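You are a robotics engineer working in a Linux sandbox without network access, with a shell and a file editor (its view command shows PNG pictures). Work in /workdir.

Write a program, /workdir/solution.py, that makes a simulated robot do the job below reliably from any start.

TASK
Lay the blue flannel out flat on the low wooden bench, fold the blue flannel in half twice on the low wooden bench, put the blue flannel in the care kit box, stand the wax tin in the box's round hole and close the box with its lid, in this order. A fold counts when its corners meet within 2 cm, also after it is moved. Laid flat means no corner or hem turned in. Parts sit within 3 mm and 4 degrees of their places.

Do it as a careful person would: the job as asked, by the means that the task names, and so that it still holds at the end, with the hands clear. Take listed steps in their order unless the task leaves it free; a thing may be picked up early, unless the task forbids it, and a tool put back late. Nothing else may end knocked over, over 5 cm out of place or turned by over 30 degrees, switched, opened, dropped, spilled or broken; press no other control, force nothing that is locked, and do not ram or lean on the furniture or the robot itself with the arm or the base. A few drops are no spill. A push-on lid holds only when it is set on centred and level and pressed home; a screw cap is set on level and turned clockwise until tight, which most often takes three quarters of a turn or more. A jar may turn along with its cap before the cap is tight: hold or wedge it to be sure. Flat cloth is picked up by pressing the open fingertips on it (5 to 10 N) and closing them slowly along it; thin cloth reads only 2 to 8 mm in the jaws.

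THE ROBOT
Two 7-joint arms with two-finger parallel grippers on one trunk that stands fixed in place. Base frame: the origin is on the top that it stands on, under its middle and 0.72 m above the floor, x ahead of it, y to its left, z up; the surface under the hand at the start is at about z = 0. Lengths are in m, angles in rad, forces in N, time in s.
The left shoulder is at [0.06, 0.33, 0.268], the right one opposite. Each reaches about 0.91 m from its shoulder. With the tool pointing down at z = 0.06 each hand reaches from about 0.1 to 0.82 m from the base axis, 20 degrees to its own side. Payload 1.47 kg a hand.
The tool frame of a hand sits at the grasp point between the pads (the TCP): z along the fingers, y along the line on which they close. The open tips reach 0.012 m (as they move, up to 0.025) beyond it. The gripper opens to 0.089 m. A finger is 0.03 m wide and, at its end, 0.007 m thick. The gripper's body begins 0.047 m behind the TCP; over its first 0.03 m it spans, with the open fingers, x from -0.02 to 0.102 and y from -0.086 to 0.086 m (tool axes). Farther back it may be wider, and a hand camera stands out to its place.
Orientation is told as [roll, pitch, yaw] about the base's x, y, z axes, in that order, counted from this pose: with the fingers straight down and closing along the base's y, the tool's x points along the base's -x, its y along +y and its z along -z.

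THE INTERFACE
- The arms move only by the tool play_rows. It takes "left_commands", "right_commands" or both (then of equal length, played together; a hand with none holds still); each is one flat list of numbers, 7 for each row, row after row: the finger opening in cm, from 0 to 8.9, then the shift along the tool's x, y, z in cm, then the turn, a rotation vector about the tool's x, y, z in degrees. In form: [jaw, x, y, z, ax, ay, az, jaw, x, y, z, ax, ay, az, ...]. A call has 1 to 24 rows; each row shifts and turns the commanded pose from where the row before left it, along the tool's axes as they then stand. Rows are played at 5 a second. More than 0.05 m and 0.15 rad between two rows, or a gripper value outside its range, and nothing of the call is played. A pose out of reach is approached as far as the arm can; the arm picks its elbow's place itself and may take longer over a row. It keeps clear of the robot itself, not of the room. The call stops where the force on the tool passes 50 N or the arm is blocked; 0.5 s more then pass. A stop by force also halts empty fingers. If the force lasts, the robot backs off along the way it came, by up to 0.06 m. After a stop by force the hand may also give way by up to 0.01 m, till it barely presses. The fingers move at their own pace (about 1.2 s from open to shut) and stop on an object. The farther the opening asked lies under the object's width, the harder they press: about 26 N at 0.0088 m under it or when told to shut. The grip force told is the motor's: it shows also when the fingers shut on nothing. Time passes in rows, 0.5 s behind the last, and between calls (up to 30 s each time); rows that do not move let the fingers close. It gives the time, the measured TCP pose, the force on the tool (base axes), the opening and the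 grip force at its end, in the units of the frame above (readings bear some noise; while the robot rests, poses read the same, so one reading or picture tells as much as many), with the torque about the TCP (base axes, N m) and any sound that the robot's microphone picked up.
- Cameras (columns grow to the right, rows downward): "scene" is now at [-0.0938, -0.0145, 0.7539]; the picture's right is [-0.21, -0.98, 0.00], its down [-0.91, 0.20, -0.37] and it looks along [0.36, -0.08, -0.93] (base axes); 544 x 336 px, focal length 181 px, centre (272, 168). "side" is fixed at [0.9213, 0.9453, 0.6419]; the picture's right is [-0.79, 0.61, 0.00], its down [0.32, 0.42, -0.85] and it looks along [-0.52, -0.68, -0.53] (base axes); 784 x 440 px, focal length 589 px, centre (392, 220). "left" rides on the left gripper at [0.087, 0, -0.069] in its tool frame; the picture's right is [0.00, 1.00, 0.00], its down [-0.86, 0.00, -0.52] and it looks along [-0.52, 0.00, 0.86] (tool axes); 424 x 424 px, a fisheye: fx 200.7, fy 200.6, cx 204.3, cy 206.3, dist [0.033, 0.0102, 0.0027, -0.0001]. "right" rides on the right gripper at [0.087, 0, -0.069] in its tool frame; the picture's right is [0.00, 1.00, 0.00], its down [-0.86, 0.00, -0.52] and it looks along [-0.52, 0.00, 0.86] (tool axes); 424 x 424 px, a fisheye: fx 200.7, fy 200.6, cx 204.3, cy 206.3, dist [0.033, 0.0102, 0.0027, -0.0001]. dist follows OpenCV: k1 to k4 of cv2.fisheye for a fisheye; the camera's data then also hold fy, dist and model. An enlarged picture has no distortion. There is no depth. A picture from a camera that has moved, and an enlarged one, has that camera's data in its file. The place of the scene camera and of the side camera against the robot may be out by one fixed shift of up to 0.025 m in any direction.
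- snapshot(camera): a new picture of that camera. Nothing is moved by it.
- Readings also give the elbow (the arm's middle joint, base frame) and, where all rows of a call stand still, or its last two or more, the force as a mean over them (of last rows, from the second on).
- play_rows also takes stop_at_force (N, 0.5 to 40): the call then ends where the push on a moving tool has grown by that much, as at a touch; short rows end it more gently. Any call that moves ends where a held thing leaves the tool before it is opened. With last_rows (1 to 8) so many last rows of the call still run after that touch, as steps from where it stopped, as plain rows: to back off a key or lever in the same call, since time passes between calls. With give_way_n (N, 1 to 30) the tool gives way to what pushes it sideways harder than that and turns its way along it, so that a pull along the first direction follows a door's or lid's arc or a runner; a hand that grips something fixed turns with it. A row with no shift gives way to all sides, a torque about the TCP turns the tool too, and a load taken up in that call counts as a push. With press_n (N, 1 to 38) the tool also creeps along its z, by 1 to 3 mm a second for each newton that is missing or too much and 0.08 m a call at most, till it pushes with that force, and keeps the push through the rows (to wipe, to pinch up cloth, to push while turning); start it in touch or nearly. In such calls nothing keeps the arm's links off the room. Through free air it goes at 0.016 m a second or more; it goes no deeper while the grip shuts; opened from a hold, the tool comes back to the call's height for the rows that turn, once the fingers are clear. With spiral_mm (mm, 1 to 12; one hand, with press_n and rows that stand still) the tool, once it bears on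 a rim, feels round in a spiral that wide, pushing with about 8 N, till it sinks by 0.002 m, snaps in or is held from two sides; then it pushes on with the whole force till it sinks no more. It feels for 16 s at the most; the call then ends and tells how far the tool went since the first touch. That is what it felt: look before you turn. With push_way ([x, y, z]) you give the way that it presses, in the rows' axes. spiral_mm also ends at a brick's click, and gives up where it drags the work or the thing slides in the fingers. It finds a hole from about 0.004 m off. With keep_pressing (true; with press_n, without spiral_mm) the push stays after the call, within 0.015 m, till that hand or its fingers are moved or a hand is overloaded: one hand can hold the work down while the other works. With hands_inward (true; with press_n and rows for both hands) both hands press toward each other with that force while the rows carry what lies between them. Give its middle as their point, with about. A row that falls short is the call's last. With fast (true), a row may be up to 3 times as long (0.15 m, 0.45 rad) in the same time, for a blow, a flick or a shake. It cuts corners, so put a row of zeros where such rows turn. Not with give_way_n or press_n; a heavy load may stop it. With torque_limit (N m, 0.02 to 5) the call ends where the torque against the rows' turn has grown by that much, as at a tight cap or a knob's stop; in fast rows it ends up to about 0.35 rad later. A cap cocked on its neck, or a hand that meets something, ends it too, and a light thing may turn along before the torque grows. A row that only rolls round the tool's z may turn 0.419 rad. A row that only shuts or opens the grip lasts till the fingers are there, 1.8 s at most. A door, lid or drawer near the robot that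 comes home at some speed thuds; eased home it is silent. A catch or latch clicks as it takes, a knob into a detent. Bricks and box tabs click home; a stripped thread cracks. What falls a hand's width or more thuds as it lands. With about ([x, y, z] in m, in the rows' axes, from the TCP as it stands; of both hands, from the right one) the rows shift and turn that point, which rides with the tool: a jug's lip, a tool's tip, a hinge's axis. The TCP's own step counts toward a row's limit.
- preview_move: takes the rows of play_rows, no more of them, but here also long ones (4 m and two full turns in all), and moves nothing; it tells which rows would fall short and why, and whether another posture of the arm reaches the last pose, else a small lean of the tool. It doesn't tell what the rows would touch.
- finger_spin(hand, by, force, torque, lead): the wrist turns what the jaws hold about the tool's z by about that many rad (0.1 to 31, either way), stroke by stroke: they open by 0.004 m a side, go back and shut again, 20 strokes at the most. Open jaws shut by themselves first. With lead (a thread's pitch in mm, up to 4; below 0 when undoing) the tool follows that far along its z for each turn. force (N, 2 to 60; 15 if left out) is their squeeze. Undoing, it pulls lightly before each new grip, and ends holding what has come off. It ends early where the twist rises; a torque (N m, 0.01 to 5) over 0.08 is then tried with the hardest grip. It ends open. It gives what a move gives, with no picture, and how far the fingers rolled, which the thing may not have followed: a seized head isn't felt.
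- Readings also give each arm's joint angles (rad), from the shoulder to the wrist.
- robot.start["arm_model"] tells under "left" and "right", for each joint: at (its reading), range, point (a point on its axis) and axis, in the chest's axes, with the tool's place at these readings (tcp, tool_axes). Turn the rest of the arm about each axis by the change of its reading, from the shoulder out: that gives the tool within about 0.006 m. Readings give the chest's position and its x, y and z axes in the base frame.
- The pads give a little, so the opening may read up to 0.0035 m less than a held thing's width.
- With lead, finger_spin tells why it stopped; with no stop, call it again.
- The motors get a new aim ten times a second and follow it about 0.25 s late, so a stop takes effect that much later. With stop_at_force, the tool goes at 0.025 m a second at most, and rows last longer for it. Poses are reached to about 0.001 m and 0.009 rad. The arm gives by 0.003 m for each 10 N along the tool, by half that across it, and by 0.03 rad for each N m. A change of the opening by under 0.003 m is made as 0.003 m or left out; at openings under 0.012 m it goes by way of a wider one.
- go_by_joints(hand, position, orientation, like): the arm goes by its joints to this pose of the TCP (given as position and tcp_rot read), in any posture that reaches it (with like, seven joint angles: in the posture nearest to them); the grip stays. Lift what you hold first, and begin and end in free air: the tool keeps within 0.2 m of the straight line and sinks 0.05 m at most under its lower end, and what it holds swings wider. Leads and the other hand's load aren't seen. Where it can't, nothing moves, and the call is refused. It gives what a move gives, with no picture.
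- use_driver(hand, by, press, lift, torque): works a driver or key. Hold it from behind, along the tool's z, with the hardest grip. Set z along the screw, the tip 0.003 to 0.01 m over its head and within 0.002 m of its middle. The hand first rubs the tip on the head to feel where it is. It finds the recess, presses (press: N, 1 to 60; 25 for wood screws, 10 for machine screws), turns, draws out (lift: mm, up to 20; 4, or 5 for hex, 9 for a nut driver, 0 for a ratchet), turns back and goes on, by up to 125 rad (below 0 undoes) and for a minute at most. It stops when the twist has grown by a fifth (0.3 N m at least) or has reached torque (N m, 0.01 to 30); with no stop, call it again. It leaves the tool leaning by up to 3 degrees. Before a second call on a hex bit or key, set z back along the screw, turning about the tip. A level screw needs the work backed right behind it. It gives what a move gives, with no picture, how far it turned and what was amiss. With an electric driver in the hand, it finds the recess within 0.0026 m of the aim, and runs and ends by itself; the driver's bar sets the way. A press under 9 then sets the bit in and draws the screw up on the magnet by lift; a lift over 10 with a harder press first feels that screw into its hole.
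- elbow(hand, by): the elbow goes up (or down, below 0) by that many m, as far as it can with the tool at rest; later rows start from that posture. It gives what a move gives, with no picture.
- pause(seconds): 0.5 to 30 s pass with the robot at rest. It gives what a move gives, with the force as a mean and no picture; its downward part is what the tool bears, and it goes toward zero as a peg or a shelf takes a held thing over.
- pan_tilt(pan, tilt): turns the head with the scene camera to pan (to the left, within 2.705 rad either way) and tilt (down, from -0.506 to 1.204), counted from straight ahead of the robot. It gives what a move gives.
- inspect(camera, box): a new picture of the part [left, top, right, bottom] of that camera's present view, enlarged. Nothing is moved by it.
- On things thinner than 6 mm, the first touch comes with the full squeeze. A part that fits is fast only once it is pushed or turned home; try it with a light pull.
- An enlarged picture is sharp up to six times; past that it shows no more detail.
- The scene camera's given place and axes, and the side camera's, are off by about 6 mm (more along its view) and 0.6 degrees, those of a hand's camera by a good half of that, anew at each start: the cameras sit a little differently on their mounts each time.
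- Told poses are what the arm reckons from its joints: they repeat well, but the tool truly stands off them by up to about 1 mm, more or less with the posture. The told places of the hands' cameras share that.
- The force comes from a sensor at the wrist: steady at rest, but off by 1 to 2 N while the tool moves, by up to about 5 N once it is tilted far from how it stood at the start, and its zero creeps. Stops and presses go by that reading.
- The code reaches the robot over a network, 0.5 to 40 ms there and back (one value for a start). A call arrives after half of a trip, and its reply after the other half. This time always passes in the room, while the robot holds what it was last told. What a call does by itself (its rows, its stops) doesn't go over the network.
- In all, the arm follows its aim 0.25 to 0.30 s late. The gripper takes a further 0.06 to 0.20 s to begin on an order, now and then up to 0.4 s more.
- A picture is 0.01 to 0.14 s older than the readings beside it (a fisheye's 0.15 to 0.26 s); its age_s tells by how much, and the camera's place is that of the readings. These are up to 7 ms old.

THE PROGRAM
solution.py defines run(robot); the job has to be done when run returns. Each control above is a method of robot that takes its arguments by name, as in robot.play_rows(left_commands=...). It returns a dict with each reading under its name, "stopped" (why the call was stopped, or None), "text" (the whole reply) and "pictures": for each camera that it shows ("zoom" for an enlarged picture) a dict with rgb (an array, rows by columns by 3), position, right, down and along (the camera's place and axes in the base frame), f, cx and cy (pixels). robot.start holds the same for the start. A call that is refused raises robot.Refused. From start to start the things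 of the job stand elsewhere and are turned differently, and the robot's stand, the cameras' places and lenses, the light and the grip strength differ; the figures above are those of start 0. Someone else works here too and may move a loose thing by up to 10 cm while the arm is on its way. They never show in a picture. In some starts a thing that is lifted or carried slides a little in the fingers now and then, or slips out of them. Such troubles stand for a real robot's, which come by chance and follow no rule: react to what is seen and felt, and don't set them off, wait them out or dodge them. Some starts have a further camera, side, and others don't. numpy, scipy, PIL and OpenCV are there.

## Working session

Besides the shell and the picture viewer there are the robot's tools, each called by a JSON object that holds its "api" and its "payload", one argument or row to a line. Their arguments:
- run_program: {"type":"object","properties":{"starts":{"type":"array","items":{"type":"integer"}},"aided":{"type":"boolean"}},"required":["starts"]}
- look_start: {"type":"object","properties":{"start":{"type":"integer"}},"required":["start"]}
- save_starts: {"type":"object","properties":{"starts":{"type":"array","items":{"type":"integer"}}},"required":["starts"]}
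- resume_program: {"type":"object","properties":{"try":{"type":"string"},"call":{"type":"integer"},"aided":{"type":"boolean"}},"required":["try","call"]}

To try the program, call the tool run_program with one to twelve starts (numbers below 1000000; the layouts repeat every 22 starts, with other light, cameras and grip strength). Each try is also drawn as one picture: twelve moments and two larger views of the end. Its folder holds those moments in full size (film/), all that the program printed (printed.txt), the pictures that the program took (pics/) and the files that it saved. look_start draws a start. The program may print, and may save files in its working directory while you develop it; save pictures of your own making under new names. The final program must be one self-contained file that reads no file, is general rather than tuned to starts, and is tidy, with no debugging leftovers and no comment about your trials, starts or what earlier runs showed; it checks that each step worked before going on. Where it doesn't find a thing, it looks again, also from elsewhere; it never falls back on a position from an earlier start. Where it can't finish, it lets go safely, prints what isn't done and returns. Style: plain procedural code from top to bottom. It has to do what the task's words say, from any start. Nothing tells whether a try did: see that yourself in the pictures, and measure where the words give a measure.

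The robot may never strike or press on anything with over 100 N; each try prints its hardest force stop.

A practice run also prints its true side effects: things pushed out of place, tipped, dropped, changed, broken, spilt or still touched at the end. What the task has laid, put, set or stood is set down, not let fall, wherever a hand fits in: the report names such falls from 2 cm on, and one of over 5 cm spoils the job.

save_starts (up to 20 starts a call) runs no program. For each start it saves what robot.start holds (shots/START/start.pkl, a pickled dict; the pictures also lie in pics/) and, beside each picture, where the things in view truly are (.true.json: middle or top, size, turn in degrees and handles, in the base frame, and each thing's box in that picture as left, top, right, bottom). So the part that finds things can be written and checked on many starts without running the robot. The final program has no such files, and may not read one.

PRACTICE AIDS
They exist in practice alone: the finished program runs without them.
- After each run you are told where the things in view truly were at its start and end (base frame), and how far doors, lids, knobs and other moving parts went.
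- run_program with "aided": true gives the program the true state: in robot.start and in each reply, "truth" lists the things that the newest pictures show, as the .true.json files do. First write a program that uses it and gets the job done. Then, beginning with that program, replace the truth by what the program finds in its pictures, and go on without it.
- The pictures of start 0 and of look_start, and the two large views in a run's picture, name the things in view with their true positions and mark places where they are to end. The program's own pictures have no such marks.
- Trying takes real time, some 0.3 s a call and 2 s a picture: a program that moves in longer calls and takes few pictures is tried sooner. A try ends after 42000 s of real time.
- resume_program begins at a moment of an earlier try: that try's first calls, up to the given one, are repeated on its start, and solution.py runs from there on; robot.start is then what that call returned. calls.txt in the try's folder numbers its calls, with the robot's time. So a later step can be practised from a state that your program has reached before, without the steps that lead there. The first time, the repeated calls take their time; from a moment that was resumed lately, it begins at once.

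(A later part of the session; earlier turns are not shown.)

```bash
cd /workdir && sed -n 258,280p src/clothact.py && echo ...... && sed -n 518,700p src/clothact.py
```

```text
    for half in plan["halves"]:
        must(move({hand: leaned(hand, changed(tops[hand], xy=middle + sign * along * half)) for hand, sign in zip(HANDS, (1, -1))}))
        pulls.append((np.array(ROBOT["right_wrist_force"]) - ROBOT["left_wrist_force"])[:2] @ along / 2)
        if pulls[-1] > min(pulls[0], 0.3) + 0.6:
            break
    log("span", 2 * half, np.round(pulls, 2))
    STAT.append("span%.0f" % (2000 * half))
    return half - 0.002 * (pulls[-1] > 2)


def lay_out(plan):
    """Lifts the flannel by the two corners held and lays it down, its lower hem grazing the bench so that it trails."""
    paths, along, back = plan["paths"], plan["along"], plan["back"]
    must(move({hand: path[3] for hand, path in paths.items()}, step=0.025))
    if not all(map(holds, HANDS)):
        raise Trouble("a corner slipped out of the fingers")
    half = pull_taut(plan)
    spy("taut", np.r_[plan["line"] + 0.3 * back, 0.15], 0.32)
    must(move({hand: [leaned(hand, changed(paths[hand][5], xy=plan["line"] + back * behind + sign * along * half, z=z))
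                      for behind, z in plan.get("descent", ((0.22, 0.237), (0.03, 0.022), (0, 0.007)))] for hand, sign in zip(HANDS, (1, -1))}, step=0.03))
    let_go(HANDS)
    AT["flannel"], AT["hem"], AT["creases"] = plan["centre"], -back, plan.get("creases", [])

......


def take_single(grips):
    gather(grips)
    note_gather(grips)
    if not all(0.0015 < width(hand) < 0.006 and measured(hand)[2] < 0.0032 for hand in HANDS):
        let_go(HANDS, grips["left"][6], 7)
        raise Trouble("the fingers got a poor bite")


def take_double(grips, hem_hand):
    """Gathers both layers. At the hems the lower one would stay behind, so the hand is rolled outward there till the edges
    of its fingertips bear on the very edge of both."""
    crease_hand, inward = other(hem_hand), heading(grips[hem_hand][3])
    for least in (0.0033, 0.0033, 0.0026):
        level = levelled({**grips, hem_hand: changed(grips[hem_hand], xy=grips[hem_hand][:2] - V["drag"] * inward, z=0.008, toward=(0, 0))})
        start, holding = (changed(level[hand], z=measured(hand)[2]) for hand in (hem_hand, crease_hand))
        slid = changed(start, xy=grips[hem_hand][:2])
        if V["drag"]:
            play({hem_hand: [start] * 2 + list(np.linspace(start, slid, 6)), crease_hand: [holding] * 8}, press_n=3)
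        rolled = changed(tipped(slid, -inward, V["roll"]), z=slid[2] + 0.015 * V["roll"] - 0.001)
        play({hem_hand: list(np.linspace(slid, rolled, 4)), crease_hand: [holding] * 4}, press_n=3)
        note_view(hem_hand, "rolled")
        rolled, holding = changed(rolled, z=measured(hem_hand)[2] + 0.001), changed(holding, z=measured(crease_hand)[2] + 0.001)
        squeeze({hem_hand: shutting(rolled), crease_hand: shutting(holding)}, 8)
        note_gather(grips, hem_hand)
        if least < width(hem_hand) < 0.009 and 0.0018 < width(crease_hand) < 0.009:
            return
        let_go(HANDS, 0.045, 7)
    raise Trouble("the fingers got a poor bite")


def fold_first(view):
    """What a side lacks in length is curled up at the hem that the hands held, so its true middle lies toward that hem."""
    corners, held = corners_of(view), AT.get("hem", np.zeros(2))
    sides = (np.roll(corners, -1, 0) - corners) / side_lengths(corners)[:, None]
    curled = np.clip(SIDE + 0.0015 - side_lengths(corners), 0, 0.01) * (sides @ held)
    mids = (corners + np.roll(corners, -1, 0) + curled[:, None] * sides) / 2 - 0.001 * held
    k = max(range(4), key=lambda k: pair_room(mids[k], mids[k - 2]))
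    along, grips = unit(mids[k] - mids[k - 2]), {}
    for hand, mid, sign in zip(HANDS, (mids[k], mids[k - 2]), (1, -1)):
        choices = [pose(mid - sign * inset * along, 0.007, angle_of(along), 0.045) for inset in (0.012, 0.02, 0.028, 0.036)]
        grips[hand] = max(choices, key=lambda grip: min(finger_room(grip), 0.006))
    plan = fold_plan(grips, 0.0095, 0.35, lambda middle, way, turn: before_second(middle, way) - 0.015 * (spun(way, -turn) @ held > 0.5))
    if spun(plan["way"], -plan["turn"]) @ held > 0.5: STAT.append("UNDER")
    fold(plan, take_single, [])


def edge_toward(view, out):
    """The middle of the side of the flannel that faces about this way, on its very edge, and the side's normal."""
    corners = corners_of(view)
    sides = np.roll(corners, -1, 0) - corners
    k = cross(out, sides / side_lengths(corners)[:, None]).argmax()
    mid, out = corners[k] + sides[k] / 2, -left_of(unit(sides[k]))
    d = view["outline"] - mid
    near = (np.abs(cross(out, d)) < 0.02) & (np.abs(d @ out) < 0.04)
    return mid + out * np.median(d[near] @ out), out


def fold_second(view):
    crease, hem = (edge_toward(view, sign * AT["creases"][0])[0] for sign in (1, -1))
    middle, across = (crease + hem) / 2, unit(hem - crease)
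    hem_hand = "left" if second_room(middle, across) > second_room(middle, -across) else "right"
    STAT.append("hem %s" % hem_hand[0]); V["hem hand"] = hem_hand
    grips = {hem_hand: pose(hem - (V["in"] + V["drag"]) * across, 0.012, angle_of(-across), 0.045, V["roll"] * across),
             other(hem_hand): pose(crease + 0.017 * across, 0.012, angle_of(across), 0.045, -0.25 * across)}
    plan = fold_plan(grips, V["low"], V["tip"], lambda middle, way, turn: before_box(middle, way))
    fold(plan, lambda grips: take_double(grips, hem_hand), AT["creases"][:1])


def dress(view):
    """Strokes the top corner of the folded flannel outward, which lays it down if it stands up."""
    corners, boxed = corners_of(view), lies_in_box(view)
    corner = corners[(corners @ sum(AT["creases"])).argmin()]
    out = unit(corner - corners.mean(0))
    path = [leaned("left", pose(corner + ahead * out, FLOOR * boxed + z, angle_of(out) + np.pi / 2, 0))
            for ahead, z in ((-0.05, 0.012), (-0.03, 0.0075), (-0.015, 0.006), (-0.006, 0.0055), (0.002, 0.0055))]
    path = [p for p in path if (inside(felt_outline(), rectangle(p, p[3], (0.03, 0.016))) if boxed else finger_room(p)) > 0.001]
    if len(path) > 1:
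        path = best_turn("left", path)
        travel({"left": changed(path[0], z=0.08)})
        come_down({"left": path[0]})
        STAT.append("dress%d %s" % (len(path), "stop" if move({"left": path[1:]}, step=0.005, rest=2, stop_at_force=4) else ""))
        show("dressed", "left"); STAT.append("F%.1f" % ROBOT["left_wrist_force"][2])
        must(move({"left": [changed(measured("left"), z=0.04), leaned("left", changed(measured("left"), z=0.1, jaw=0.04))]}))


def into_box(view):
    """Takes the folded flannel by its last crease and draws it low over the box's near wall onto the felt."""
    crease, out = edge_toward(view, AT["creases"][1])
    aside = -np.sign(left_of(out) @ AT["creases"][0]) * 0.015
    point, (felt, forward) = crease + aside * left_of(out), way_into_box()
    grip = pose(point - 0.011 * out, 0.01, angle_of(out) + np.pi / 2, 0.042, 0.07 * out)
    held = changed(grip, xy=point - (0.02 + V["draw"]) * out, z=0.04, jaw=0, toward=(0, 0))
    yaw = grip[3] + wrap(angle_of(forward) - angle_of(out))
    over = [leaned("left", pose(felt + aside * left_of(forward) + ahead * forward, z, yaw, 0))
            for ahead, z in ((-0.17, 0.035), (-0.135, 0.07), (-0.07, 0.07), (0.01, 0.05), (0.055, 0.016))]
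    path = best_turn("left", [grip, held] + over)
    travel({"left": changed(path[0], z=0.1)})
    scoop("left", path[0], -out)
    must(move({"left": path[1]}, step=0.015, rest=2))
    note_bite(["left"])
    spy("scoop lifted", np.r_[point - 0.04 * out, 0.02], 0.12)
    if not holds("left"):
        raise Trouble("the fingers caught nothing")
    AT["flannel"], AT["creases"] = felt, [spun(way, yaw - grip[3]) for way in AT["creases"]]
    must(move({"left": path[2:]}, step=0.02))
    note_bite(["left"])
    spy("box landed", np.r_[felt, 0.03], 0.16)
    leave_crease(["left"], forward, 0.02, 0.025, 0.026)


def felt_outline():
    return rectangle(way_into_box()[0], AT["box"][2], (0.2, 0.2))


def lies_in_box(view):
    return inside(felt_outline(), view["outline"]) > -0.003


def pack_flannel():
    """Looks at the flannel and does the next thing that it needs, till it lies in the box, folded twice."""
    folds, expected, failures, spreads, misses, teased, stroked, pulls, grain, upset, dressed = -1, -1, 0, 0, 0, 0, [], 0, np.zeros(2), False, False
    while ROBOT["clock"] < V["limit"] + V["more"] * (expected == 2) * (not dressed):
        try:
            if upset:
                free_hands()
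                find_things(sweep(0))
            view, upset = see_flannel((0.39, 0.39, 0.33, 0.26)[expected + 1]), False
            shown = folds_shown(view)
            cloth_stat(shown, view)
            if expected == 2 and len(AT.get("creases", [])) == 2: stack_stat()
            if shown is None or shown > expected or (shown == 0 and not stroked) or (shown == folds and failures > 3):
                shown = -1
            if view["area"] > 0.7 * SIDE**2:
                AT["creases"] = []
            failures *= shown == folds
            folds, expected = shown, shown + 1
            grain = grain * bool(stroked) + skew(view) * diagonal_turn(view) * (pulls == 0)
            excess = skew(view) + 0.003 * np.sign(grain @ diagonal_turn(view))
            if folds == 0 and abs(excess) > 0.003 + 0.001 * pulls and pulls < 3:
                pulls, expected = pulls + 1, 0
                square_up(view, excess)
            elif folds == 0:
                fold_first(view)
            elif folds == 1:
                stroked, pulls, dressed = [], 0, False
                fold_second(view)
            elif folds == 2:
                expected, dressed = 2, not dressed
                if dressed:
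                    dress(view)
                    continue
                locate("box")
                if lies_in_box(view):
                    return
                into_box(view)
            elif view["area"] > (0.95 if stroked else 0.8) * SIDE**2 and squarely(view) and len(stroked) < 4 and failures < 2:
                smooth(view, stroked)
            elif AT.get("creases") or failures > 1 or misses + teased > 4 or spreads > 3 or point_gaps(view["outline"], footprint("box")).min() < -0.02:
                spreads, misses, teased, stroked, pulls, failures = 0, 0, 0, [], 0, 0
                if not peel(view):
                    STAT.append("drag out")
                    drag_out(view)
            else:
                spreads, stroked, pulls = spreads + 1, [], 0
                outcome, failures = spread(view, misses, teased), 0
                spreads, misses, teased = (spreads, 0, 0) if outcome == "spread" else (spreads - 1, misses + (outcome == "missed"), teased + 1)
        except Trouble as trouble:
            note_trouble(trouble)
            failures, upset = failures + 1, True
    raise Trouble("the flannel would not lie as it should")
```

```bash
cd /workdir && cat src/head.py src/devlog.py src/rigidact.py
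```

```text
from itertools import combinations, permutations, product

import cv2
import numpy as np
from scipy.ndimage import gaussian_filter1d, map_coordinates, maximum_filter1d
from scipy.optimize import least_squares
from scipy.spatial.transform import Rotation as Rot

HALF_PX = 0.5
HANDS = ("left", "right")
SHOULDER = {"left": np.array([0.06, 0.33]), "right": np.array([0.06, -0.33])}
FINGERS_DOWN = np.diag([-1.0, 1.0, -1.0])
TIP = 0.025                      # the shut fingertips lie this far beyond the TCP
OPEN = 0.089
SIDE = 0.295                     # of the square flannel
ABSENT = 9.0                     # the height, in a plan, of a hand that is not there yet

ROBOT = {}                       # the robot and its newest readings
JAW = {"left": OPEN, "right": OPEN}
AT = {}                          # where the things were last seen


class Trouble(Exception):
    """A step that could not be finished."""

import pickle, time, traceback
np.set_printoptions(precision=4, suppress=True, linewidth=200)
EVENTS = []
TAG = [""]
SIDECAM = {}
T0 = time.time()

def log(*a):
    with open("log.txt", "a") as f:
        print(f"[{ROBOT.get('clock', 0):6.1f} {time.time() - T0:5.0f}]", *a, file=f)

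def note_picture(pic):
    EVENTS.append({"tag": TAG[0], "camera": pic["camera"], "position": pic["position"], "cx": pic["cx"], "clock": ROBOT["clock"], "truth": ROBOT.get("truth"),
                   "mount": {k: v.copy() for k, v in MOUNT.items()}, "pose": {h: measured(h) for h in HANDS}})
    pickle.dump(EVENTS, open("events.pkl", "wb"))

def truth(name):
    for e in [ROBOT] + EVENTS[::-1] + [ROBOT["robot"].start]:
        for t in e.get("truth") or []:
            if t["name"] == name:
                return t

def show(tag, *hands):
    for h in hands or HANDS:
        log(tag, h, measured(h), "F", ROBOT[h + "_wrist_force"], "w", ROBOT[h + "_grip_width"], ROBOT[h + "_grasp_force"], "q", ROBOT[h + "_joint angles"])

def spy(tag, point, size=0.2):
    start = SIDECAM or ROBOT["robot"].start["pictures"]
    if "side" not in start:
        return
    TAG[0] = tag
    pic = start["side"]
    u, v = project(pic, point)
    r = size * pic["f"] / np.linalg.norm(point - pic["position"])
    box = np.clip([u - r, v - r * 0.56, u + r, v + r * 0.56], 0, [784, 440, 784, 440])
    if box[2] - box[0] > 20 and box[3] - box[1] > 10:
        picture("side", box)
    t = truth("blue flannel")
    log(tag, "true", t["own_corners"], t["top_z"], t["lies_open"])

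STAT = []
V = {}

def check(name, place, share):
    t = truth({"box": "care kit box", "lid": "maple box lid", "tin": "red wax tin"}[name])
    if t:
        log("check", name, TAG[0], "share %.2f" % share, "err mm", ((place[:2] - t["centre"][:2]) * 1000).round(1), "deg", np.degrees(wrap(place[2] - np.radians(t["yaw"]), np.pi)).round(1) * (name != "tin"),
            "z", place[3].round(4), place[4:], "true", t["centre"], t["tilt"])

def cloth_stat(shown, view):
    t = truth("blue flannel")
    text = "\n %.0fs s%s a%.2f" % (ROBOT["clock"], shown, view["area"] / SIDE**2)
    if t:
        oc = np.array(t["own_corners"])
        d = np.sort(np.linalg.norm(oc[:, None] - oc[None], axis=-1)[np.triu_indices(4, 1)])
        log("seen", shown, "true", t["own_corners"], t["lies_open"], t["top_z"])
        d = (d * 1000).round().astype(int)
        if d[0] > 240: text += " D%.0f/%.0f" % (1000 * (np.linalg.norm(oc[0] - oc[2]) - np.linalg.norm(oc[1] - oc[3])), 1000 * skew(view) * (1 if corner_name(corners_of(view)[0]) in "02" else -1))
        text += " %s o%.2f z%.0f" % (d[-1:] if d[-1] < 120 else d[:2] if d[1] < 120 else d[:4], t["lies_open"], t["top_z"] * 1000)
    STAT.append(text + ":")

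def note_bite(hands):
    for hand in hands:
        show("bite", hand)
    STAT.append("/".join("%s%.1f" % (hand[0], width(hand) * 1000) for hand in hands))

def corner_name(point):
    t = truth("blue flannel")
    if not t:
        return "?"
    d = np.linalg.norm(np.array(t["own_corners"])[:, :2] - point, axis=1)
    return str(d.argmin()) if d.min() < 0.012 else "x"

def note_corners(corners):
    log("corners", [(corner_name(c["point"]), c["point"], round(c["doubt"], 1)) for c in corners])

def note_pair(corners, first, held):
    STAT.append("pair(%s)" % " ".join(h[0] + corner_name(corners[h]["point"]) + "*" * (h == first) for h in HANDS) + "drag%.0f" % (1000 * np.linalg.norm(held[:2] - corners[first]["grip"][:2])))

def note_trouble(trouble):
    log(traceback.format_exc())
    STAT.append("!! " + str(trouble).replace("the commanded pose", "|").split("|")[0][:90])

def note_call(name):
    if name not in ("snapshot", "inspect"):
        with open("moves.txt", "a") as f:
            print("%.1f" % ROBOT["clock"], name, *[x for h in HANDS for x in (h[0], measured(h)[:4].round(3), np.round(ROBOT[h + "_joint angles"], 2), ROBOT[h + "_grip_width"], ROBOT[h + "_grasp_force"])], file=f)

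def note_gather(grips, hem_hand=None):
    TAG[0] = "gathered"
    for hand in HANDS:
        show("gathered", hand); log("torque", ROBOT[hand + "_torque"])
    picture(hem_hand or "left", (130, 200, 290, 360))
    t = truth("blue flannel")
    if t:
        a, b = grips["left"][:2], grips["right"][:2]
        oc = np.array(t["own_corners"])
        STAT.append("sym" + ",".join("%.0f" % (1000 * v) for v in cross(unit(a - b), oc[:, :2] - a)))

def note_stack(view, expected):
    if expected < 1 or not squarely(view) or view["area"] > 0.6 * SIDE**2 or "creases" not in AT:
        return
    corners = corners_of(view)
    order = np.argsort(corners @ np.sum(AT["creases"], 0))[:1 if len(AT["creases"]) == 2 else 2]
    boxed = point_gaps(AT["flannel"], footprint("box")) < 0
    for k in order:
        out = unit(unit(corners[k] - corners[k - 1]) + unit(corners[k] - corners[k - 3]))
        at = corners[k] - 0.012 * out
        yaw = best_turn("left", pose(at, 0.1, angle_of(-out), 0), 2 * np.pi)[3]
        for tag, height, ahead in (("stack above", 0.19, 0.0), ("stack aslant", 0.155, 0.11))[len(AT["creases"]) == 1:2 - boxed]:
            TAG[0] = "stack plain"
            try:
                pic = look_down(at, height, yaw, ahead=ahead)
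            except Trouble:
                continue
            TAG[0] = tag
            enlarged(pic, np.c_[rectangle(at, 0, (0.06, 0.06)), np.full(4, 0.005)])

def stack_stat():
    t = truth("blue flannel")
    if t:
        oc = np.array(t["own_corners"])
        q = 1000 * (oc[:, :2] - oc[:, :2].mean(0))
        w, c = AT["creases"][-1], AT["creases"][0]
        STAT.append(" ".join("%d(%.0f %.0f z%.0f)" % (k, -q[k] @ w, -q[k] @ c, 1000 * oc[k, 2]) for k in range(4)))

def note_view(hand, tag):
    TAG[0] = "take " + tag
    show(tag, hand)
    picture(hand, (130, 200, 290, 360))

def note_profile(tag, point):
    TAG[0] = tag + " hand"
    picture(V["hem hand"], (90, 110, 330, 350))
    t = truth("blue flannel")
    if t:
        oc, hand = np.array(t["own_corners"]), (measured("left") + measured("right")) / 2
        STAT.append("\n    %s %s" % (tag[5:], np.round(1000 * (hand[2] - oc[:, 2] if tag == "fold top" else (hand[:2] - oc[:, :2]) @ AT["creases"][-1])).astype(int)))
    spy(tag, point, 0.17)

# ---------------------------------------------------------------- handling the tin and the lid

def grasp(grip, least, most):
    """Comes down on a thing, shuts the left hand on it and checks its width."""
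    must(move({"left": changed(grip, z=grip[2] + 0.03)}))
    must(move({"left": grip}, step=0.01, stop_at_force=8))
    must(move({"left": changed(grip, jaw=0)}, rest=2))
    note_bite(["left"])
    if not least < width("left") < most:
        raise Trouble("the fingers missed")


def carry(name, path, **options):
    """Moves what the left hand holds; should it slip out, it is looked for where the hand then was."""
    stopped = move({"left": path}, **options)
    AT[name][:3] = measured("left")[[0, 1, 3]]
    must(stopped)


def seat(goal):
    """Lowers what the left hand holds to the goal, feeling for the way in if it meets an edge. Returns how far it stays above."""
    must(move({"left": changed(goal, z=goal[2] + 0.014)}, step=0.02, rest=1))
    move({"left": changed(goal, z=goal[2] - 0.004)}, step=0.002, stop_at_force=4)
    STAT.append("touch%.1f" % (1000 * (measured("left")[2] - goal[2])))
    if measured("left")[2] > goal[2] + 0.002:
        play({"left": [measured("left")] * 3}, press_n=8, spiral_mm=5)
        STAT.append("spiral%.1f" % (1000 * (measured("left")[2] - goal[2])))
    return measured("left")[2] - goal[2]


def release():
    p = changed(measured("left"), jaw=width("left") + 0.022)
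    must(move({"left": p}, rest=2))
    must(move({"left": leaned("left", changed(p, z=max(p[2] + 0.05, 0.1), toward=(0, 0)))}, step=0.02))


def height_at(xy, about, yaw, press=0, rub=0.0):
    """Presses on a top with the shut fingertips and tells how high it is. One that is too high is rubbed round, so that it drops in."""
    p = leaned("left", pose(xy, about, yaw, 0))
    travel({"left": changed(p, z=about + 0.06)})
    must(move({"left": changed(p, z=about + 0.016)}, step=0.01, jaw_step=0.02, rest=1))
    move({"left": changed(p, z=about - 0.008)}, step=0.002, stop_at_force=3)
    top = measured("left")[2]
    STAT.append("top%.1f" % (1000 * top))
    if press and (top > about + 0.0015 or not rub):
        turns = np.arange(0, 7.1, np.pi / 4) if rub else np.zeros(4)
        play({"left": [changed(p, xy=xy + by, z=top) for by in [0, 0, *(rub * heading(turns)), 0, 0]]}, press_n=press)
        top = min(top, measured("left")[2] + 0.0003 * press)
        STAT.append("pressed%.1f" % (1000 * top))
    must(move({"left": changed(p, z=about + 0.06, jaw=0.02)}, step=0.02))
    return top


def tin_turn(end_yaw):
    """The hand's yaw at the tin: with the camera away from the mast and the fingers clear of the box."""
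    tin, box = AT["tin"][:2], footprint("box")
    if point_gaps(tin, box) < 0:
        return end_yaw
    wanted = end_yaw + wrap(angle_of(-tin) - end_yaw) * (point_gaps(tin, box) > 0.1)
    yaws = within_turn("left", tin, wanted + np.radians(np.arange(-90, 91, 10)))
    return yaws[(np.minimum(shapes_gap(rectangle(tin, yaws, (0.03, 0.125)), box), 0.012) - 0.001 * np.abs(yaws - wanted)).argmax()]


def place_tin():
    """Tells whether the tin stands in the hole; if not, carries it there, low over the bench."""
    end_yaw = best_turn("left", pose(AT["box"], 0.1, AT["box"][2] + np.pi / 2, 0), 2 * np.pi)[3]
    locate("box", end_yaw)
    hole, outward = placed(AT["box"], HOLE), left_of(heading(AT["box"][2]))
    end_yaw += wrap(angle_of(outward) - end_yaw)
    locate("tin", tin_turn(end_yaw))
    tin, top, yaw = AT["tin"][:2].copy(), TIN_TOP, tin_turn(end_yaw)
    gap = point_gaps(tin, footprint("box"))
    boxed = gap < 0
    if boxed:
        top = height_at(tin, TIN_TOP + FLOOR, end_yaw, 4 * (np.linalg.norm(tin - hole[:2]) < 0.008), 0.005)
        STAT.append("tin off%.1f" % (1000 * np.linalg.norm(tin - hole[:2])))
        if top < TIN_TOP + FLOOR + 0.0015 and np.linalg.norm(tin - hole[:2]) < 0.012:
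            return True
    grip = pose(tin, top - 0.014 - 0.005 * (not boxed), yaw, 0.078)
    must(move({"left": changed(grip, z=0.08)}))
    grasp(grip, 0.046, 0.056)
    ready = pose(hole[:2] + 0.087 * outward, 0.03, end_yaw, 0)
    if boxed:
        path = [changed(grip, z=0.07, jaw=0), changed(ready, z=0.07)]
    else:
        clear = tin + unit(tin - AT["box"][:2]) * 1.5 * max(0.07 - gap, 0)
        along = heading(AT["box"][2]) * np.clip((clear - ready[:2]) @ heading(AT["box"][2]), -0.19, 0.19)
        path = [changed(grip, z=0.03, jaw=0), changed(grip, xy=clear, z=0.03, jaw=0), changed(ready, xy=ready[:2] + along)]
    carry("tin", path + [ready], step=0.03, rest=1)
    TAG[0] = "tin held"
    pic, hand = picture("left"), measured("left")
    held, plain = fit_rings([pic], np.r_[hand[:2], 0, hand[2] + top - grip[2]], lifts=np.arange(-0.008, 0.005, 0.002))
    hole, plainer = fit_rings([pic], np.r_[hole[:2], 0, INSERT], (HOLE_RADIUS,))
    foot = held[3] - TIN_TOP - hand[2]
    STAT.append("held x%.1f z%.1f s%.2f/%.2f" % ((held[:2] - hand[:2]) @ outward * 1000, foot * 1000, plain, plainer))
    if min(plain, plainer) < 0.5 or np.linalg.norm(held[:2] - hand[:2]) > 0.0055:
        raise Trouble("the tin has slid in the fingers")
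    goal = leaned("left", pose(hole[:2] + hand[:2] - held[:2], FLOOR - foot, hand[3], 0))
    carry("tin", [changed(p, z=RIM + 0.005 - foot) for p in (ready, goal)], step=0.035)
    seat(goal)
    release()
    return False


def lid_turns():
    """The hand's yaws at the lid and at the box, with the lid's short side along the hand's x."""
    options = []
    for k, m in product(range(-4, 3), range(-4, 3)):
        path = [pose(AT["lid"], 0.1, AT["lid"][2] + k * np.pi, 0), pose(AT["box"], 0.1, AT["box"][2] + m * np.pi, 0)]
        options.append((10 * min(wrist_room("left", path), 0.9) - abs(path[1][3] - path[0][3]), path[0][3], path[1][3]))
    return max(options)[1:]


def see_lid():
    """Measures the lid from two places, with its height and its tilt. Returns the hand's yaw at the lid."""
    pic = locate("lid", lid_turns()[0])
    TAG[0] = "lid close"
    yaw = lid_turns()[0]
    near = look_from("left", leaned("left", pose(AT["lid"], AT["lid"][3] + 0.11, yaw, OPEN)))
    lid, share = fit_lid([pic, near], AT["lid"], np.eye(6))
    check("lid", lid, share)
    if share < 0.5:
        raise Trouble("the lid is not where it was")
    AT["lid"] = lid
    return lid_turns()[0]


def place_lid():
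    """Tells whether the lid sits on the box; if not, sets it on, or else down in front of the box for a new start."""
    if point_gaps(AT["lid"][:2], footprint("box")) > 0.05:
        locate("box", lid_turns()[1])
    yaw, lid = see_lid(), AT["lid"].copy()
    end_yaw, on_bench = lid_turns()[1], lid[3] < LID_TOP + 0.005
    STAT.append("lid z%.1f t%.1f" % (1000 * lid[3], np.degrees(np.hypot(*lid[4:]))))
    if abs(lid[3] - LID_SEATED) < 0.008 and np.hypot(*lid[4:]) < 0.05:
        spot = lid[:2] + 0.04 * unit(SHOULDER["left"] - lid[:2])
        if height_at(spot, LID_SEATED, angle_of(lid[:2] - spot) - np.pi / 2, 12) < LID_SEATED + 0.0018:
            return True
    grip = leaned("left", pose(placed(lid, [0, 0, 0.005]), max(lid[3], LID_TOP) + 0.005 if not on_bench else LID_TOP + 0.005, yaw, 0.06))
    must(move({"left": changed(grip, z=grip[2] + 0.06)}))
    grasp(grip, 0.012, 0.028)
    toward = heading(AT["box"][2]) * np.sign(heading(AT["box"][2]) @ AT["box"][:2])
    ready = pose(AT["box"][:2] - 0.27 * toward, 0.035, end_yaw, 0)
    goal = leaned("left", pose(AT["box"], LID_SEATED + 0.005, end_yaw, 0))
    if on_bench:
        carry("lid", [changed(grip, z=0.035, jaw=0), ready], step=0.025, turn=0.08, rest=1)
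        TAG[0] = "lid held"
        pic, hand = picture("left"), measured("left")
        held, share = fit_lid([pic], np.r_[hand[:2], hand[3], hand[2] - 0.005, 0, 0], np.vstack([np.r_[heading(hand[3]), 0, 0, 0, 0], np.eye(6)[2:5]]),
                              (0.007, 0.002))
        check("lid", held, share)
        off = held[:2] - hand[:2]
        STAT.append("held x%.1f z%.1f a%.1f s%.2f" % (off @ heading(hand[3]) * 1000, (held[3] - hand[2] + 0.005) * 1000, np.degrees(held[2] - hand[3]), share))
        if share < 0.75 or held[3] < hand[2] - 0.009 or np.linalg.norm(off) > 0.005:
            raise Trouble("the lid has slid in the fingers")
        goal = changed(goal, xy=goal[:2] - off, yaw=end_yaw - held[2] + hand[3])
        carry("lid", [changed(ready, z=0.09), changed(goal, z=0.09)], step=0.03)
        if seat(goal) < 0.0035:
            AT["lid"] = np.r_[AT["box"][:3], LID_SEATED, 0, 0]
            release()
            return False
    carry("lid", [changed(measured("left"), z=0.095), changed(ready, z=0.095), ready], step=0.025)
    AT["lid"][3:] = LID_TOP, 0, 0
    free_hands()
    return False


def persist(step, what):
    """Repeats a step till it finds its work done."""
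    for _ in range(V["tries"]):
        try:
            if step():
                return
        except Trouble as trouble:
            note_trouble(trouble)
            free_hands()
    raise Trouble(what)
```

```bash
cd /workdir && cat src/motion.py src/plan.py
```

```text
# ---------------------------------------------------------------- moving
# A pose is [x, y, z, yaw, lean x, lean y, opening]: the place of the shut fingertips, the unwrapped turn about the
# vertical, a lean as a level rotation vector, and the finger opening.

STILL = np.array([0.003, 0.003, 0.003, 0.02, 0.02, 0.02])


def call(name, **arguments):
    try:
        reply = getattr(ROBOT["robot"], name)(**arguments)
    except ROBOT["robot"].Refused as refusal:
        raise Trouble("refused: %s" % refusal)
    ROBOT.update(reply)
    note_call(name)
    return reply


def other(hand):
    return HANDS[hand == "left"]


def heading(angle):
    return np.stack([np.cos(angle), np.sin(angle)], -1)


def angle_of(v):
    return np.arctan2(v[..., 1], v[..., 0])


def wrap(angle, period=2 * np.pi):
    return (angle + period / 2) % period - period / 2


def left_of(v):
    return np.stack([-v[..., 1], v[..., 0]], -1)


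def pose(xy, z, yaw, jaw, toward=(0.0, 0.0)):
    """toward: the level direction that the wrist leans to, as long as the lean in rad."""
    xy, toward = np.asarray(xy, float), np.asarray(toward)
    return np.stack(np.broadcast_arrays(xy[..., 0], xy[..., 1], z, yaw, -toward[..., 1], toward[..., 0], jaw), -1)


def toward_of(p):
    return -left_of(p[..., 4:6])


def tool_axes(p):
    return (Rot.from_rotvec([p[4], p[5], 0]) * Rot.from_euler("z", p[3])).as_matrix() @ FINGERS_DOWN


def pose_of(tip, axes, about, jaw):
    """The pose of fingertips with these tool axes, its yaw within half a turn of about."""
    lean = np.cross([0, 0, 1.0], -axes[:, 2])
    lean = unit(lean) * np.arctan2(np.linalg.norm(lean), -axes[2, 2])
    upright = Rot.from_rotvec(-lean).as_matrix() @ axes @ FINGERS_DOWN
    return np.r_[tip, about + wrap(angle_of(upright[:2, 0]) - about), lean[:2], jaw]


def measured(hand):
    axes = Rot.from_euler("xyz", ROBOT[hand + "_tcp_rot"]).as_matrix() @ FINGERS_DOWN
    tip = np.array(ROBOT[hand + "_position"]) + TIP * axes[:, 2]
    wrist = ROBOT[hand + "_joint angles"][6] * (1 if hand == "left" else -1)
    return pose_of(tip, axes, angle_of(tip[:2] - SHOULDER[hand]) - np.pi + wrist, JAW[hand])


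def width(hand):
    return ROBOT[hand + "_grip_width"]


def holds(hand):
    return JAW[hand] == 0 and width(hand) > 0.0008


def must(stopped):
    if stopped:
        raise Trouble(stopped)


def changed(p, xy=None, z=None, yaw=None, jaw=None, toward=None):
    return pose(p[:2] if xy is None else xy, p[2] if z is None else z, p[3] if yaw is None else yaw,
                p[6] if jaw is None else jaw, toward_of(p) if toward is None else toward)


def play(tracks, **options):
    """Plays rows of poses, one list for each hand that moves."""
    rows = {}
    for hand, track in tracks.items():
        track = [measured(hand)] + list(track)
        axes = [tool_axes(p) for p in track]
        tcp = [p[:3] - TIP * a[:, 2] for p, a in zip(track, axes)]
        rows[hand] = [[np.clip(track[k + 1][6], 0, OPEN) * 100, *(axes[k].T @ (tcp[k + 1] - tcp[k]) * 100),
                       *Rot.from_matrix(axes[k].T @ axes[k + 1]).as_rotvec(degrees=True)] for k in range(len(track) - 1)]
    for first in range(0, len(rows[hand]), 24):
        part = {hand: np.round(r[first:first + 24], 4) for hand, r in rows.items()}
        reply = call("play_rows", **{hand + "_commands": r.ravel().tolist() for hand, r in part.items()}, **options)
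        JAW.update({hand: r[-1, 0] / 100 for hand, r in part.items()})
        if reply["stopped"]:
            log("stopped", reply["stopped"])
            return reply["stopped"]
    for hand, track in tracks.items():
        if np.linalg.norm((measured(hand) - track[-1])[:3]) > 0.012 and "press_n" not in options:
            log("fell short", hand, track[-1], reply["text"])
            return "the %s hand fell short" % hand
    return None


def move(paths, step=0.04, turn=0.13, jaw_step=1.0, rest=0, **options):
    """Moves one hand or both through the given poses in straight lines; tells why it was stopped, if it was."""
    paths = {hand: np.vstack([measured(hand), path]) for hand, path in paths.items()}
    tracks = {hand: [] for hand in paths}
    steps = np.broadcast_to(step, len(next(iter(paths.values()))) - 1)
    for k, length in enumerate(steps):
        count = 1
        for path in paths.values():
            d = path[k + 1] - path[k]
            count = max(count, np.linalg.norm(d[:3]) / length, np.linalg.norm(d[3:6]) / turn, abs(d[6]) / jaw_step)
        count = int(np.ceil(count - 1e-6))
        for hand, path in paths.items():
            tracks[hand] += list(np.linspace(path[k], path[k + 1], count + 1)[1:])
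    return play({hand: track + track[-1:] * rest for hand, track in tracks.items()}, **options)


def segment_gap(a, b, c, d):
    """Distance between the segments ab and cd; below zero where they cross."""
    def to_segment(p, s, t):
        along = np.clip(((p - s) * (t - s)).sum(-1) / (((t - s) ** 2).sum(-1) + 1e-12), 0, 1)
        return np.linalg.norm(p - s - along[..., None] * (t - s), axis=-1)
    gap = np.minimum(np.minimum(to_segment(a, c, d), to_segment(b, c, d)), np.minimum(to_segment(c, a, b), to_segment(d, a, b)))
    crossing = (cross(b - a, c - a) * cross(b - a, d - a) < 0) & (cross(d - c, a - c) * cross(d - c, b - c) < 0)
    return np.where(crossing, -gap, gap)


def reach_room(hand, xy, leaning=0.0):
    """How far inside its working range a hand is at this place: upright, or reaching that much farther by leaning."""
    out = np.linalg.norm(xy - SHOULDER[hand], axis=-1)
    return np.min([0.71 + leaning - out, out - 0.25, np.linalg.norm(xy - SHOULDER[other(hand)], axis=-1) - 0.19, np.linalg.norm(xy, axis=-1) - 0.16], 0)


def pair_room(left, right):
    apart = segment_gap(SHOULDER["left"], left, SHOULDER["right"], right) - 0.10
    return np.minimum(np.minimum(reach_room("left", left), reach_room("right", right)), apart)


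def hand_balls(hand, p):
    """Balls that enclose a hand and its forearm: centres and radii."""
    linkage = 0.025 + p[6] / 2
    local = np.array([[0, 0, -0.015, 0.02], [0, linkage, -0.06, 0.02], [0, -linkage, -0.06, 0.02], [0, 0.02, -0.1, 0.04],
                      [0, -0.02, -0.1, 0.04], [0, 0.02, -0.14, 0.04], [0, -0.02, -0.14, 0.04], [0, 0, -0.2, 0.047], [0, 0, -0.26, 0.05],
                      [0.094, 0, -0.11, 0.025], [0.06, 0, -0.135, 0.015], [-0.036, 0, -0.125, 0.023]])
    centres = p[:3] + local[:, :3] @ tool_axes(p).T
    back = np.r_[SHOULDER[hand], 0.55] - centres[8]
    forearm = centres[8] + np.outer([0.076, 0.15, 0.22, 0.29], unit(back))
    return np.vstack([centres, forearm]), np.r_[local[:, 3], [0.058] * 4]


def hands_gap(left, right):
    (a, ra), (b, rb) = hand_balls("left", left), hand_balls("right", right)
    return (np.linalg.norm(a[:, None] - b[None], axis=-1) - ra[:, None] - rb[None]).min()


def way_gap(left, right):
    """The least gap between the hands along two paths that are followed together."""
    return min(hands_gap(a, b) for k in range(len(left) - 1)
               for a, b in zip(np.linspace(left[k], left[k + 1], 9), np.linspace(right[k], right[k + 1], 9)))


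def wrist_turn(hand, p):
    """About how far the last joint is turned from its middle in a pose."""
    out = p[..., :2] - SHOULDER[hand]
    return p[..., 3] - angle_of(out) + np.pi - 1.6 * cross(out, toward_of(p)) / np.linalg.norm(out, axis=-1)


def wrist_room(hand, path):
    """How far the wrist stays from the ends of its turn along a path."""
    return 3.05 - np.abs(wrist_turn(hand, np.asarray(path))).max()


def leaned(hand, p):
    """The pose with the wrist leaned toward the shoulder as far as the reach asks."""
    out = p[:2] - SHOULDER[hand]
    short = np.linalg.norm(out) - (0.056 + np.sqrt(0.649**2 - (p[2] + 0.004) ** 2))
    lacking = min(short / 0.24, 0.6) + toward_of(p) @ unit(out)
    return p if short <= 0 else changed(p, toward=toward_of(p) - unit(out) * max(lacking, 0))


def within_reach(hand, p):
    wrist = p[:3] - 0.325 * tool_axes(p)[:, 2]
    return np.hypot(np.linalg.norm(wrist[:2] - SHOULDER[hand]) - 0.076, wrist[2] - 0.321) < 0.645


def turned(path, by):
    return np.asarray(path) + [0, 0, 0, by, 0, 0, 0]


def best_turn(hand, path, period=np.pi):
    """The path with the hand turned by whole periods so that the wrist has room and least to turn."""
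    now = measured(hand)[3]
    choices = [turned(path, k * period) for k in range(-8, 9)]
    return min(choices, key=lambda c: abs(np.atleast_2d(c)[0, 3] - now) - 30 * min(wrist_room(hand, c) - 0.4, 0))


def best_turns(paths):
    """As best_turn for two hands, which also have to keep clear of each other; None where they can't. A hand that holds
    something stays turned as it is."""
    choices = {hand: [c for c in (turned(paths[hand], k * np.pi) for k in ([0] if holds(hand) else range(-5, 6))) if wrist_room(hand, c) > 0.1]
               for hand in HANDS}
    best, least = None, np.inf
    for left, right in product(choices["left"], choices["right"]):
        gap = way_gap(left, right)
        cost = -300 * min(gap - 0.025, 0) + sum(abs(c[0, 3] - measured(hand)[3]) - 20 * min(wrist_room(hand, c) - 0.4, 0)
                                                for hand, c in zip(HANDS, (left, right)))
        if gap > 0.004 and cost < least:
            best, least = {"left": left, "right": right}, cost
    return best


def within_turn(hand, xy, yaw):
    toward = angle_of(xy - SHOULDER[hand])
    return np.clip(yaw, toward - 5.6, toward - 0.65)


def parked(hand):
    xy, now = SHOULDER[hand] + 0.33 * heading(-0.6 if hand == "right" else 0.45), measured(hand)
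    return pose(xy, 0.2, within_turn(hand, xy, now[3]), now[6])


def arc(hand, start, end):
    """About the poses that a hand passes when its joints turn evenly from one pose to the other."""
    path, out = np.linspace(start, end, 12), np.array([start[:2], end[:2]]) - SHOULDER[hand]
    path[:, :2] = SHOULDER[hand] + np.linspace(*np.linalg.norm(out, axis=1), 12)[:, None] * heading(np.linspace(*angle_of(out), 12))
    return path


def go(hand, p):
    """Brings a hand to a pose by its joints, with the elbow above the line from the shoulder to the hand."""
    if (np.abs(p - measured(hand))[:6] < STILL).all() and abs(ROBOT[hand + "_joint angles"][2]) < 0.2:
        return
    axes, out, sign = tool_axes(p), angle_of(p[:2] - SHOULDER[hand]), -1 if hand == "left" else 1
    try:
        stopped = call("go_by_joints", hand=hand, position=(p[:3] - TIP * axes[:, 2]).tolist(),
                       orientation=Rot.from_matrix(axes @ FINGERS_DOWN).as_euler("xyz").tolist(),
                       like=[sign * out, 0.1, 0, 2.1, 0, 0.9, sign * (out - p[3] - np.pi)])["stopped"]
    except Trouble as refusal:
        log("refused", hand, p, refusal)
        STAT.append("refused")
        stopped = move({hand: arc(hand, measured(hand), changed(p, jaw=JAW[hand]))[1:]})
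    if stopped:
        raise Trouble("the %s hand was stopped on its way: %s" % (hand, stopped))


def route_gap(route):
    """The least gap between the hands when they go to these poses one after the other."""
    at, least = {hand: measured(hand) for hand in HANDS}, np.inf
    for hand, goal in route:
        for at[hand] in arc(hand, at[hand], goal)[1:]:
            least = min(least, hands_gap(at["left"], at["right"]))
    return least


def travel(goals):
    """Brings hands to new poses, well above the bench and clear of each other. An empty hand that has no goal steps aside."""
    goals = {**{hand: parked(hand) for hand in HANDS if not holds(hand)}, **goals}
    legs, aside = list(goals.items()), [(hand, parked(hand)) for hand in goals]
    routes = [before + after for before in ([], aside[:1], aside[1:], aside, aside[::-1]) for after in (legs, legs[::-1])]
    now = {hand: measured(hand) for hand in HANDS}
    last = hands_gap(*({**now, **goals}[hand] for hand in HANDS))
    route = max(routes, key=lambda route: min(route_gap(route), 0.03, last - 0.002))
    if route_gap(route) < min(0.0, hands_gap(now["left"], now["right"]) - 0.002):
        raise Trouble("the hands would meet")
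    for hand, goal in route:
        go(hand, goal)


def picture(camera, box=None):
    reply = call("snapshot", camera=camera) if box is None else call("inspect", camera=camera, box=[int(v) for v in box])
    pic = dict(reply["pictures"][camera if box is None else "zoom"], camera=camera)
    note_picture(pic)
    return pic


def enlarged(pic, points):
    """A new, enlarged picture of the part of a camera's present view that holds these points."""
    uv = project(pic, points)
    size = np.clip(np.ptp(uv, axis=0).max(), 72, 420)
    corner = np.clip((uv.min(0) + uv.max(0) - size) / 2, 0, 423 - size)
    return picture(pic["camera"], [*corner, *(corner.astype(int) + int(size))])


def look_pose(hand, xy, height, yaw, ahead=None, aside=0.0):
    """The pose that holds the hand's camera at this height with the place that far ahead of it and to its left, or as near
    to that as the robot's own body allows."""
    ahead = 0.13 * height if ahead is None else ahead
    xy = xy + (0.087 - ahead) * heading(yaw) - aside * left_of(heading(yaw))
    for post, least in ((np.zeros(2), 0.17), (SHOULDER[other(hand)], 0.23), (SHOULDER[hand], 0.25)):
        xy = post + unit(xy - post) * max(np.linalg.norm(xy - post), least)
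    return leaned(hand, pose(xy, height - 0.094, within_turn(hand, xy, yaw), OPEN))


def look_from(hand, p):
    travel({hand: p})
    play({hand: [changed(measured(hand), jaw=OPEN)]})
    return picture(hand)


def look_down(xy, height, yaw=None, **offsets):
    """A picture from the left hand above a place."""
    xy = np.asarray(xy, float)[:2]
    yaw = within_turn("left", xy, measured("left")[3] if yaw is None else yaw)
    return look_from("left", look_pose("left", xy, height, yaw, **offsets))

# ---------------------------------------------------------------- where to work

def rectangle(centre, yaw, size):
    """Corners, counter-clockwise."""
    a, b = heading(yaw) * size[0] / 2, left_of(heading(yaw)) * size[1] / 2
    return np.asarray(centre)[..., None, :2] + np.stack([a + b, b - a, -a - b, a - b], -2)


def outside(shape, other):
    """How far the points of other lie beyond the best-parting edge of a convex, counter-clockwise shape."""
    edges = np.roll(shape, -1, -2) - shape
    edges = edges / np.linalg.norm(edges, axis=-1, keepdims=True)
    return cross(other[..., None, :, :] - shape[..., :, None, :], edges[..., :, None, :]).min(-1).max(-1)


def inside(shape, other):
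    """How far all points of other lie within a convex, counter-clockwise shape."""
    edges = np.roll(shape, -1, 0) - shape
    return (cross(edges[:, None], other[..., None, :, :] - shape[:, None]) / np.linalg.norm(edges, axis=1)[:, None]).min((-2, -1))


def shapes_gap(a, b):
    return np.maximum(outside(a, b), outside(b, a))


def footprint(name):
    return rectangle(AT[name], AT[name][2], BOX)


def things():
    """The outlines of all that stands on the bench but the flannel."""
    return [footprint("box"), footprint("lid"), rectangle(AT["tin"], 0, (2 * TIN_RADIUS,) * 2), rectangle((0, 0), 0, (0.18, 0.12)),
            *(rectangle(SHOULDER[hand], 0, (0.13, 0.13)) for hand in HANDS)]


def clearance(shapes):
    """How far convex shapes stay from the things on the bench, and inside the part of it that those things mark out."""
    bench = cv2.convexHull(np.vstack(things()).astype(np.float32))[:, 0].astype(float)
    return np.min([0.02 + inside(bench, shapes)] + [shapes_gap(shapes, thing) for thing in things()], 0)


def finger_room(p):
    """The gap between the fingers of a hand that stands on the bench and the things on it."""
    return min(shapes_gap(rectangle(p, p[3], (0.03, p[6] + 0.02)), thing) for thing in things())


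def point_gaps(points, shape):
    """How far each point lies outside a convex, counter-clockwise shape."""
    return outside(shape, points[..., None, :])


def places(yaws):
    """A grid of places in front of the robot, each with all these directions."""
    x, y, yaw = (g.ravel() for g in np.meshgrid(np.arange(0.24, 0.56, 0.01), np.arange(-0.3, 0.31, 0.01), yaws))
    return np.stack([x, y], 1), heading(yaw)


def work_place(trailing):
    """Where to lay the flannel: its middle and the direction from the right hand to the left. trailing is +1 where the
    flannel is to lie to the left of that direction, else -1."""
    centre, along = places(np.radians(np.arange(0, 181, 7.5)))
    across = along * SIDE / 2
    ahead = left_of(across)
    front, rear = (1.3, 1.0) if trailing > 0 else (1.0, 1.3)
    room = clearance(centre[:, None] + np.stack([across + front * ahead, front * ahead - across, -across - rear * ahead, across - rear * ahead], 1))
    back = trailing * ahead
    arms = np.min([pair_room(centre + 0.9 * across + k * back, centre - 0.9 * across + k * back) for k in (1.5, -0.9)], 0)
    for hand, sign in zip(HANDS, (1, -1)):
        arms = np.minimum(arms, 0.665 - np.linalg.norm(centre + 0.9 * sign * across + 1.5 * back - SHOULDER[hand], axis=1))
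    best = (np.minimum(room, arms + 0.015) + 0.1 * np.minimum(arms, 0.05) + 0.1 * np.minimum(room, 0.05)).argmax()
    log("work place", centre[best], along[best], "room", room[best], "arms", arms[best])
    return centre[best], along[best]


def drag_end(hand, anchor, start):
    """Where a hand can drag the flannel to, away from the anchor, so that it trails over free bench within the other hand's reach."""
    way = heading(np.radians(np.arange(0, 360, 5)))
    end, tail, side = anchor + 0.37 * way, anchor + 0.1 * way, 0.07 * left_of(way)
    room = clearance(np.stack([end + side, tail + side, tail - side, end - side], 1))
    arms = pair_room(end, tail) if hand == "left" else pair_room(tail, end)
    best = (np.minimum(np.minimum(room, arms), 0.03) - 0.05 * np.linalg.norm(end - start, axis=1)).argmax()
    log("drag end", hand, anchor, end[best], room[best], arms[best])
    return end[best]


def spun(vectors, turn):
    vectors = np.asarray(vectors)
    return vectors[..., :1] * heading(turn) + vectors[..., 1:] * left_of(heading(turn))


def arm_room(paths, period):
    """The room for both arms and wrists along paths, given by stop and by choice. The hands may be turned by whole periods."""
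    rooms = [pair_room(*(paths[hand][..., :2] + 0.3 * toward_of(paths[hand]) for hand in HANDS)).min(0)]
    for hand, path in paths.items():
        turns = wrist_turn(hand, path)
        rooms.append(0.12 * (2.85 - np.ptp(turns, axis=0) / 2 - np.abs(wrap((turns.max(0) + turns.min(0)) / 2, period))))
    return np.min(rooms, 0)


def side_by_side(ends, across):
    """The grips for the second fold, at the two long edges of the doubled flannel. The hands turn their cameras away from
    each other and lean outward, so that the pads' outer corners bear on the edges."""
    return {hand: pose(ends[hand] - 0.017 * sign * across, 0.012, angle_of(-sign * across), 0.045, 0.25 * sign * across) for hand, sign in zip(HANDS, (1, -1))}


def second_room(middle, across):
    """The room for the grips of the second fold; across leads from the right hand to the left."""
    grips = side_by_side({"left": middle + SIDE / 4 * across, "right": middle - SIDE / 4 * across}, across)
    return arm_room({hand: grip[None] for hand, grip in grips.items()}, 2 * np.pi)


def before_second(middle, way):
    """How well a first fold that lies here suits the second, which is to face the box."""
    aside = way @ left_of(way_into_box()[1])
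    return np.minimum(np.maximum(second_room(middle, way), second_room(middle, -way)), 0.025) + 0.03 * np.abs(aside) - 0.0025 * aside


def way_into_box():
    """The middle of the felt, and the way to it over the box's near wall."""
    forward = heading(AT["box"][2])
    return AT["box"][:2] - 0.035 * left_of(forward), forward * np.sign(forward @ AT["box"][:2])


def before_box(middle, way):
    """How well a second fold that lies here suits being drawn into the box by its crease."""
    felt, forward = way_into_box()
    return 0.15 * np.minimum(((felt - 0.17 * forward - middle) * way).sum(-1), 0.08) + 0.015 * way @ forward


def crease_ahead(grips):
    """How far ahead of the middle of a fold the fingertips lay it down: the gathered ridge lies down beyond them."""
    return SIDE / 4 + 0.0145 - (grips["left"][6] + grips["right"][6]) / 4


def landing_place(grips, landing, outlook):
    """Where to lay a fold down: its middle, the way from there to its crease, and how far the hands turn meanwhile."""
    pivot, across = (grips["left"][:2] + grips["right"][:2]) / 2, grips["left"][:2] - grips["right"][:2]
    turns = angle_of(across) + np.radians(np.arange(-67.5, 68, 7.5))
    middle, way = places(np.r_[turns - np.pi / 2, turns + np.pi / 2])
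    turn, length = wrap(angle_of(left_of(way)) - angle_of(across), np.pi), np.linalg.norm(across) + 0.03
    paths = {hand: np.array([np.broadcast_to(grip, (len(turn), 7))] + [
        pose(middle + (crease_ahead(grips) - behind) * way + spun(grip[:2] - pivot, turn), z, grip[3] + turn, 0, spun(toward_of(grip), turn) + tip * way)
        for behind, z, tip in (landing[0], (-0.03, 0.01, landing[-1][2]))]) for hand, grip in grips.items()}
    rooms = np.array([clearance(rectangle(middle - 0.01 * way, angle_of(way), (0.2, length))),
                      shapes_gap(rectangle(middle + 0.1 * way, angle_of(way), (0.14, length)), footprint("box")),
                      arm_room(paths, 2 * np.pi if length < 0.2 else np.pi)])
    best = (2 * np.minimum(rooms.min(0), 0.02) + 0.1 * np.minimum(rooms, 0.06).sum(0) + outlook(middle, way, turn) - 0.003 * np.abs(turn)).argmax()
    log("landing", middle[best], "way %.0f turn %.0f" % (np.degrees(angle_of(way[best])), np.degrees(turn[best])), rooms[:, best], outlook(middle[best], way[best], turn[best]).round(3))
    return middle[best], way[best], turn[best]
```

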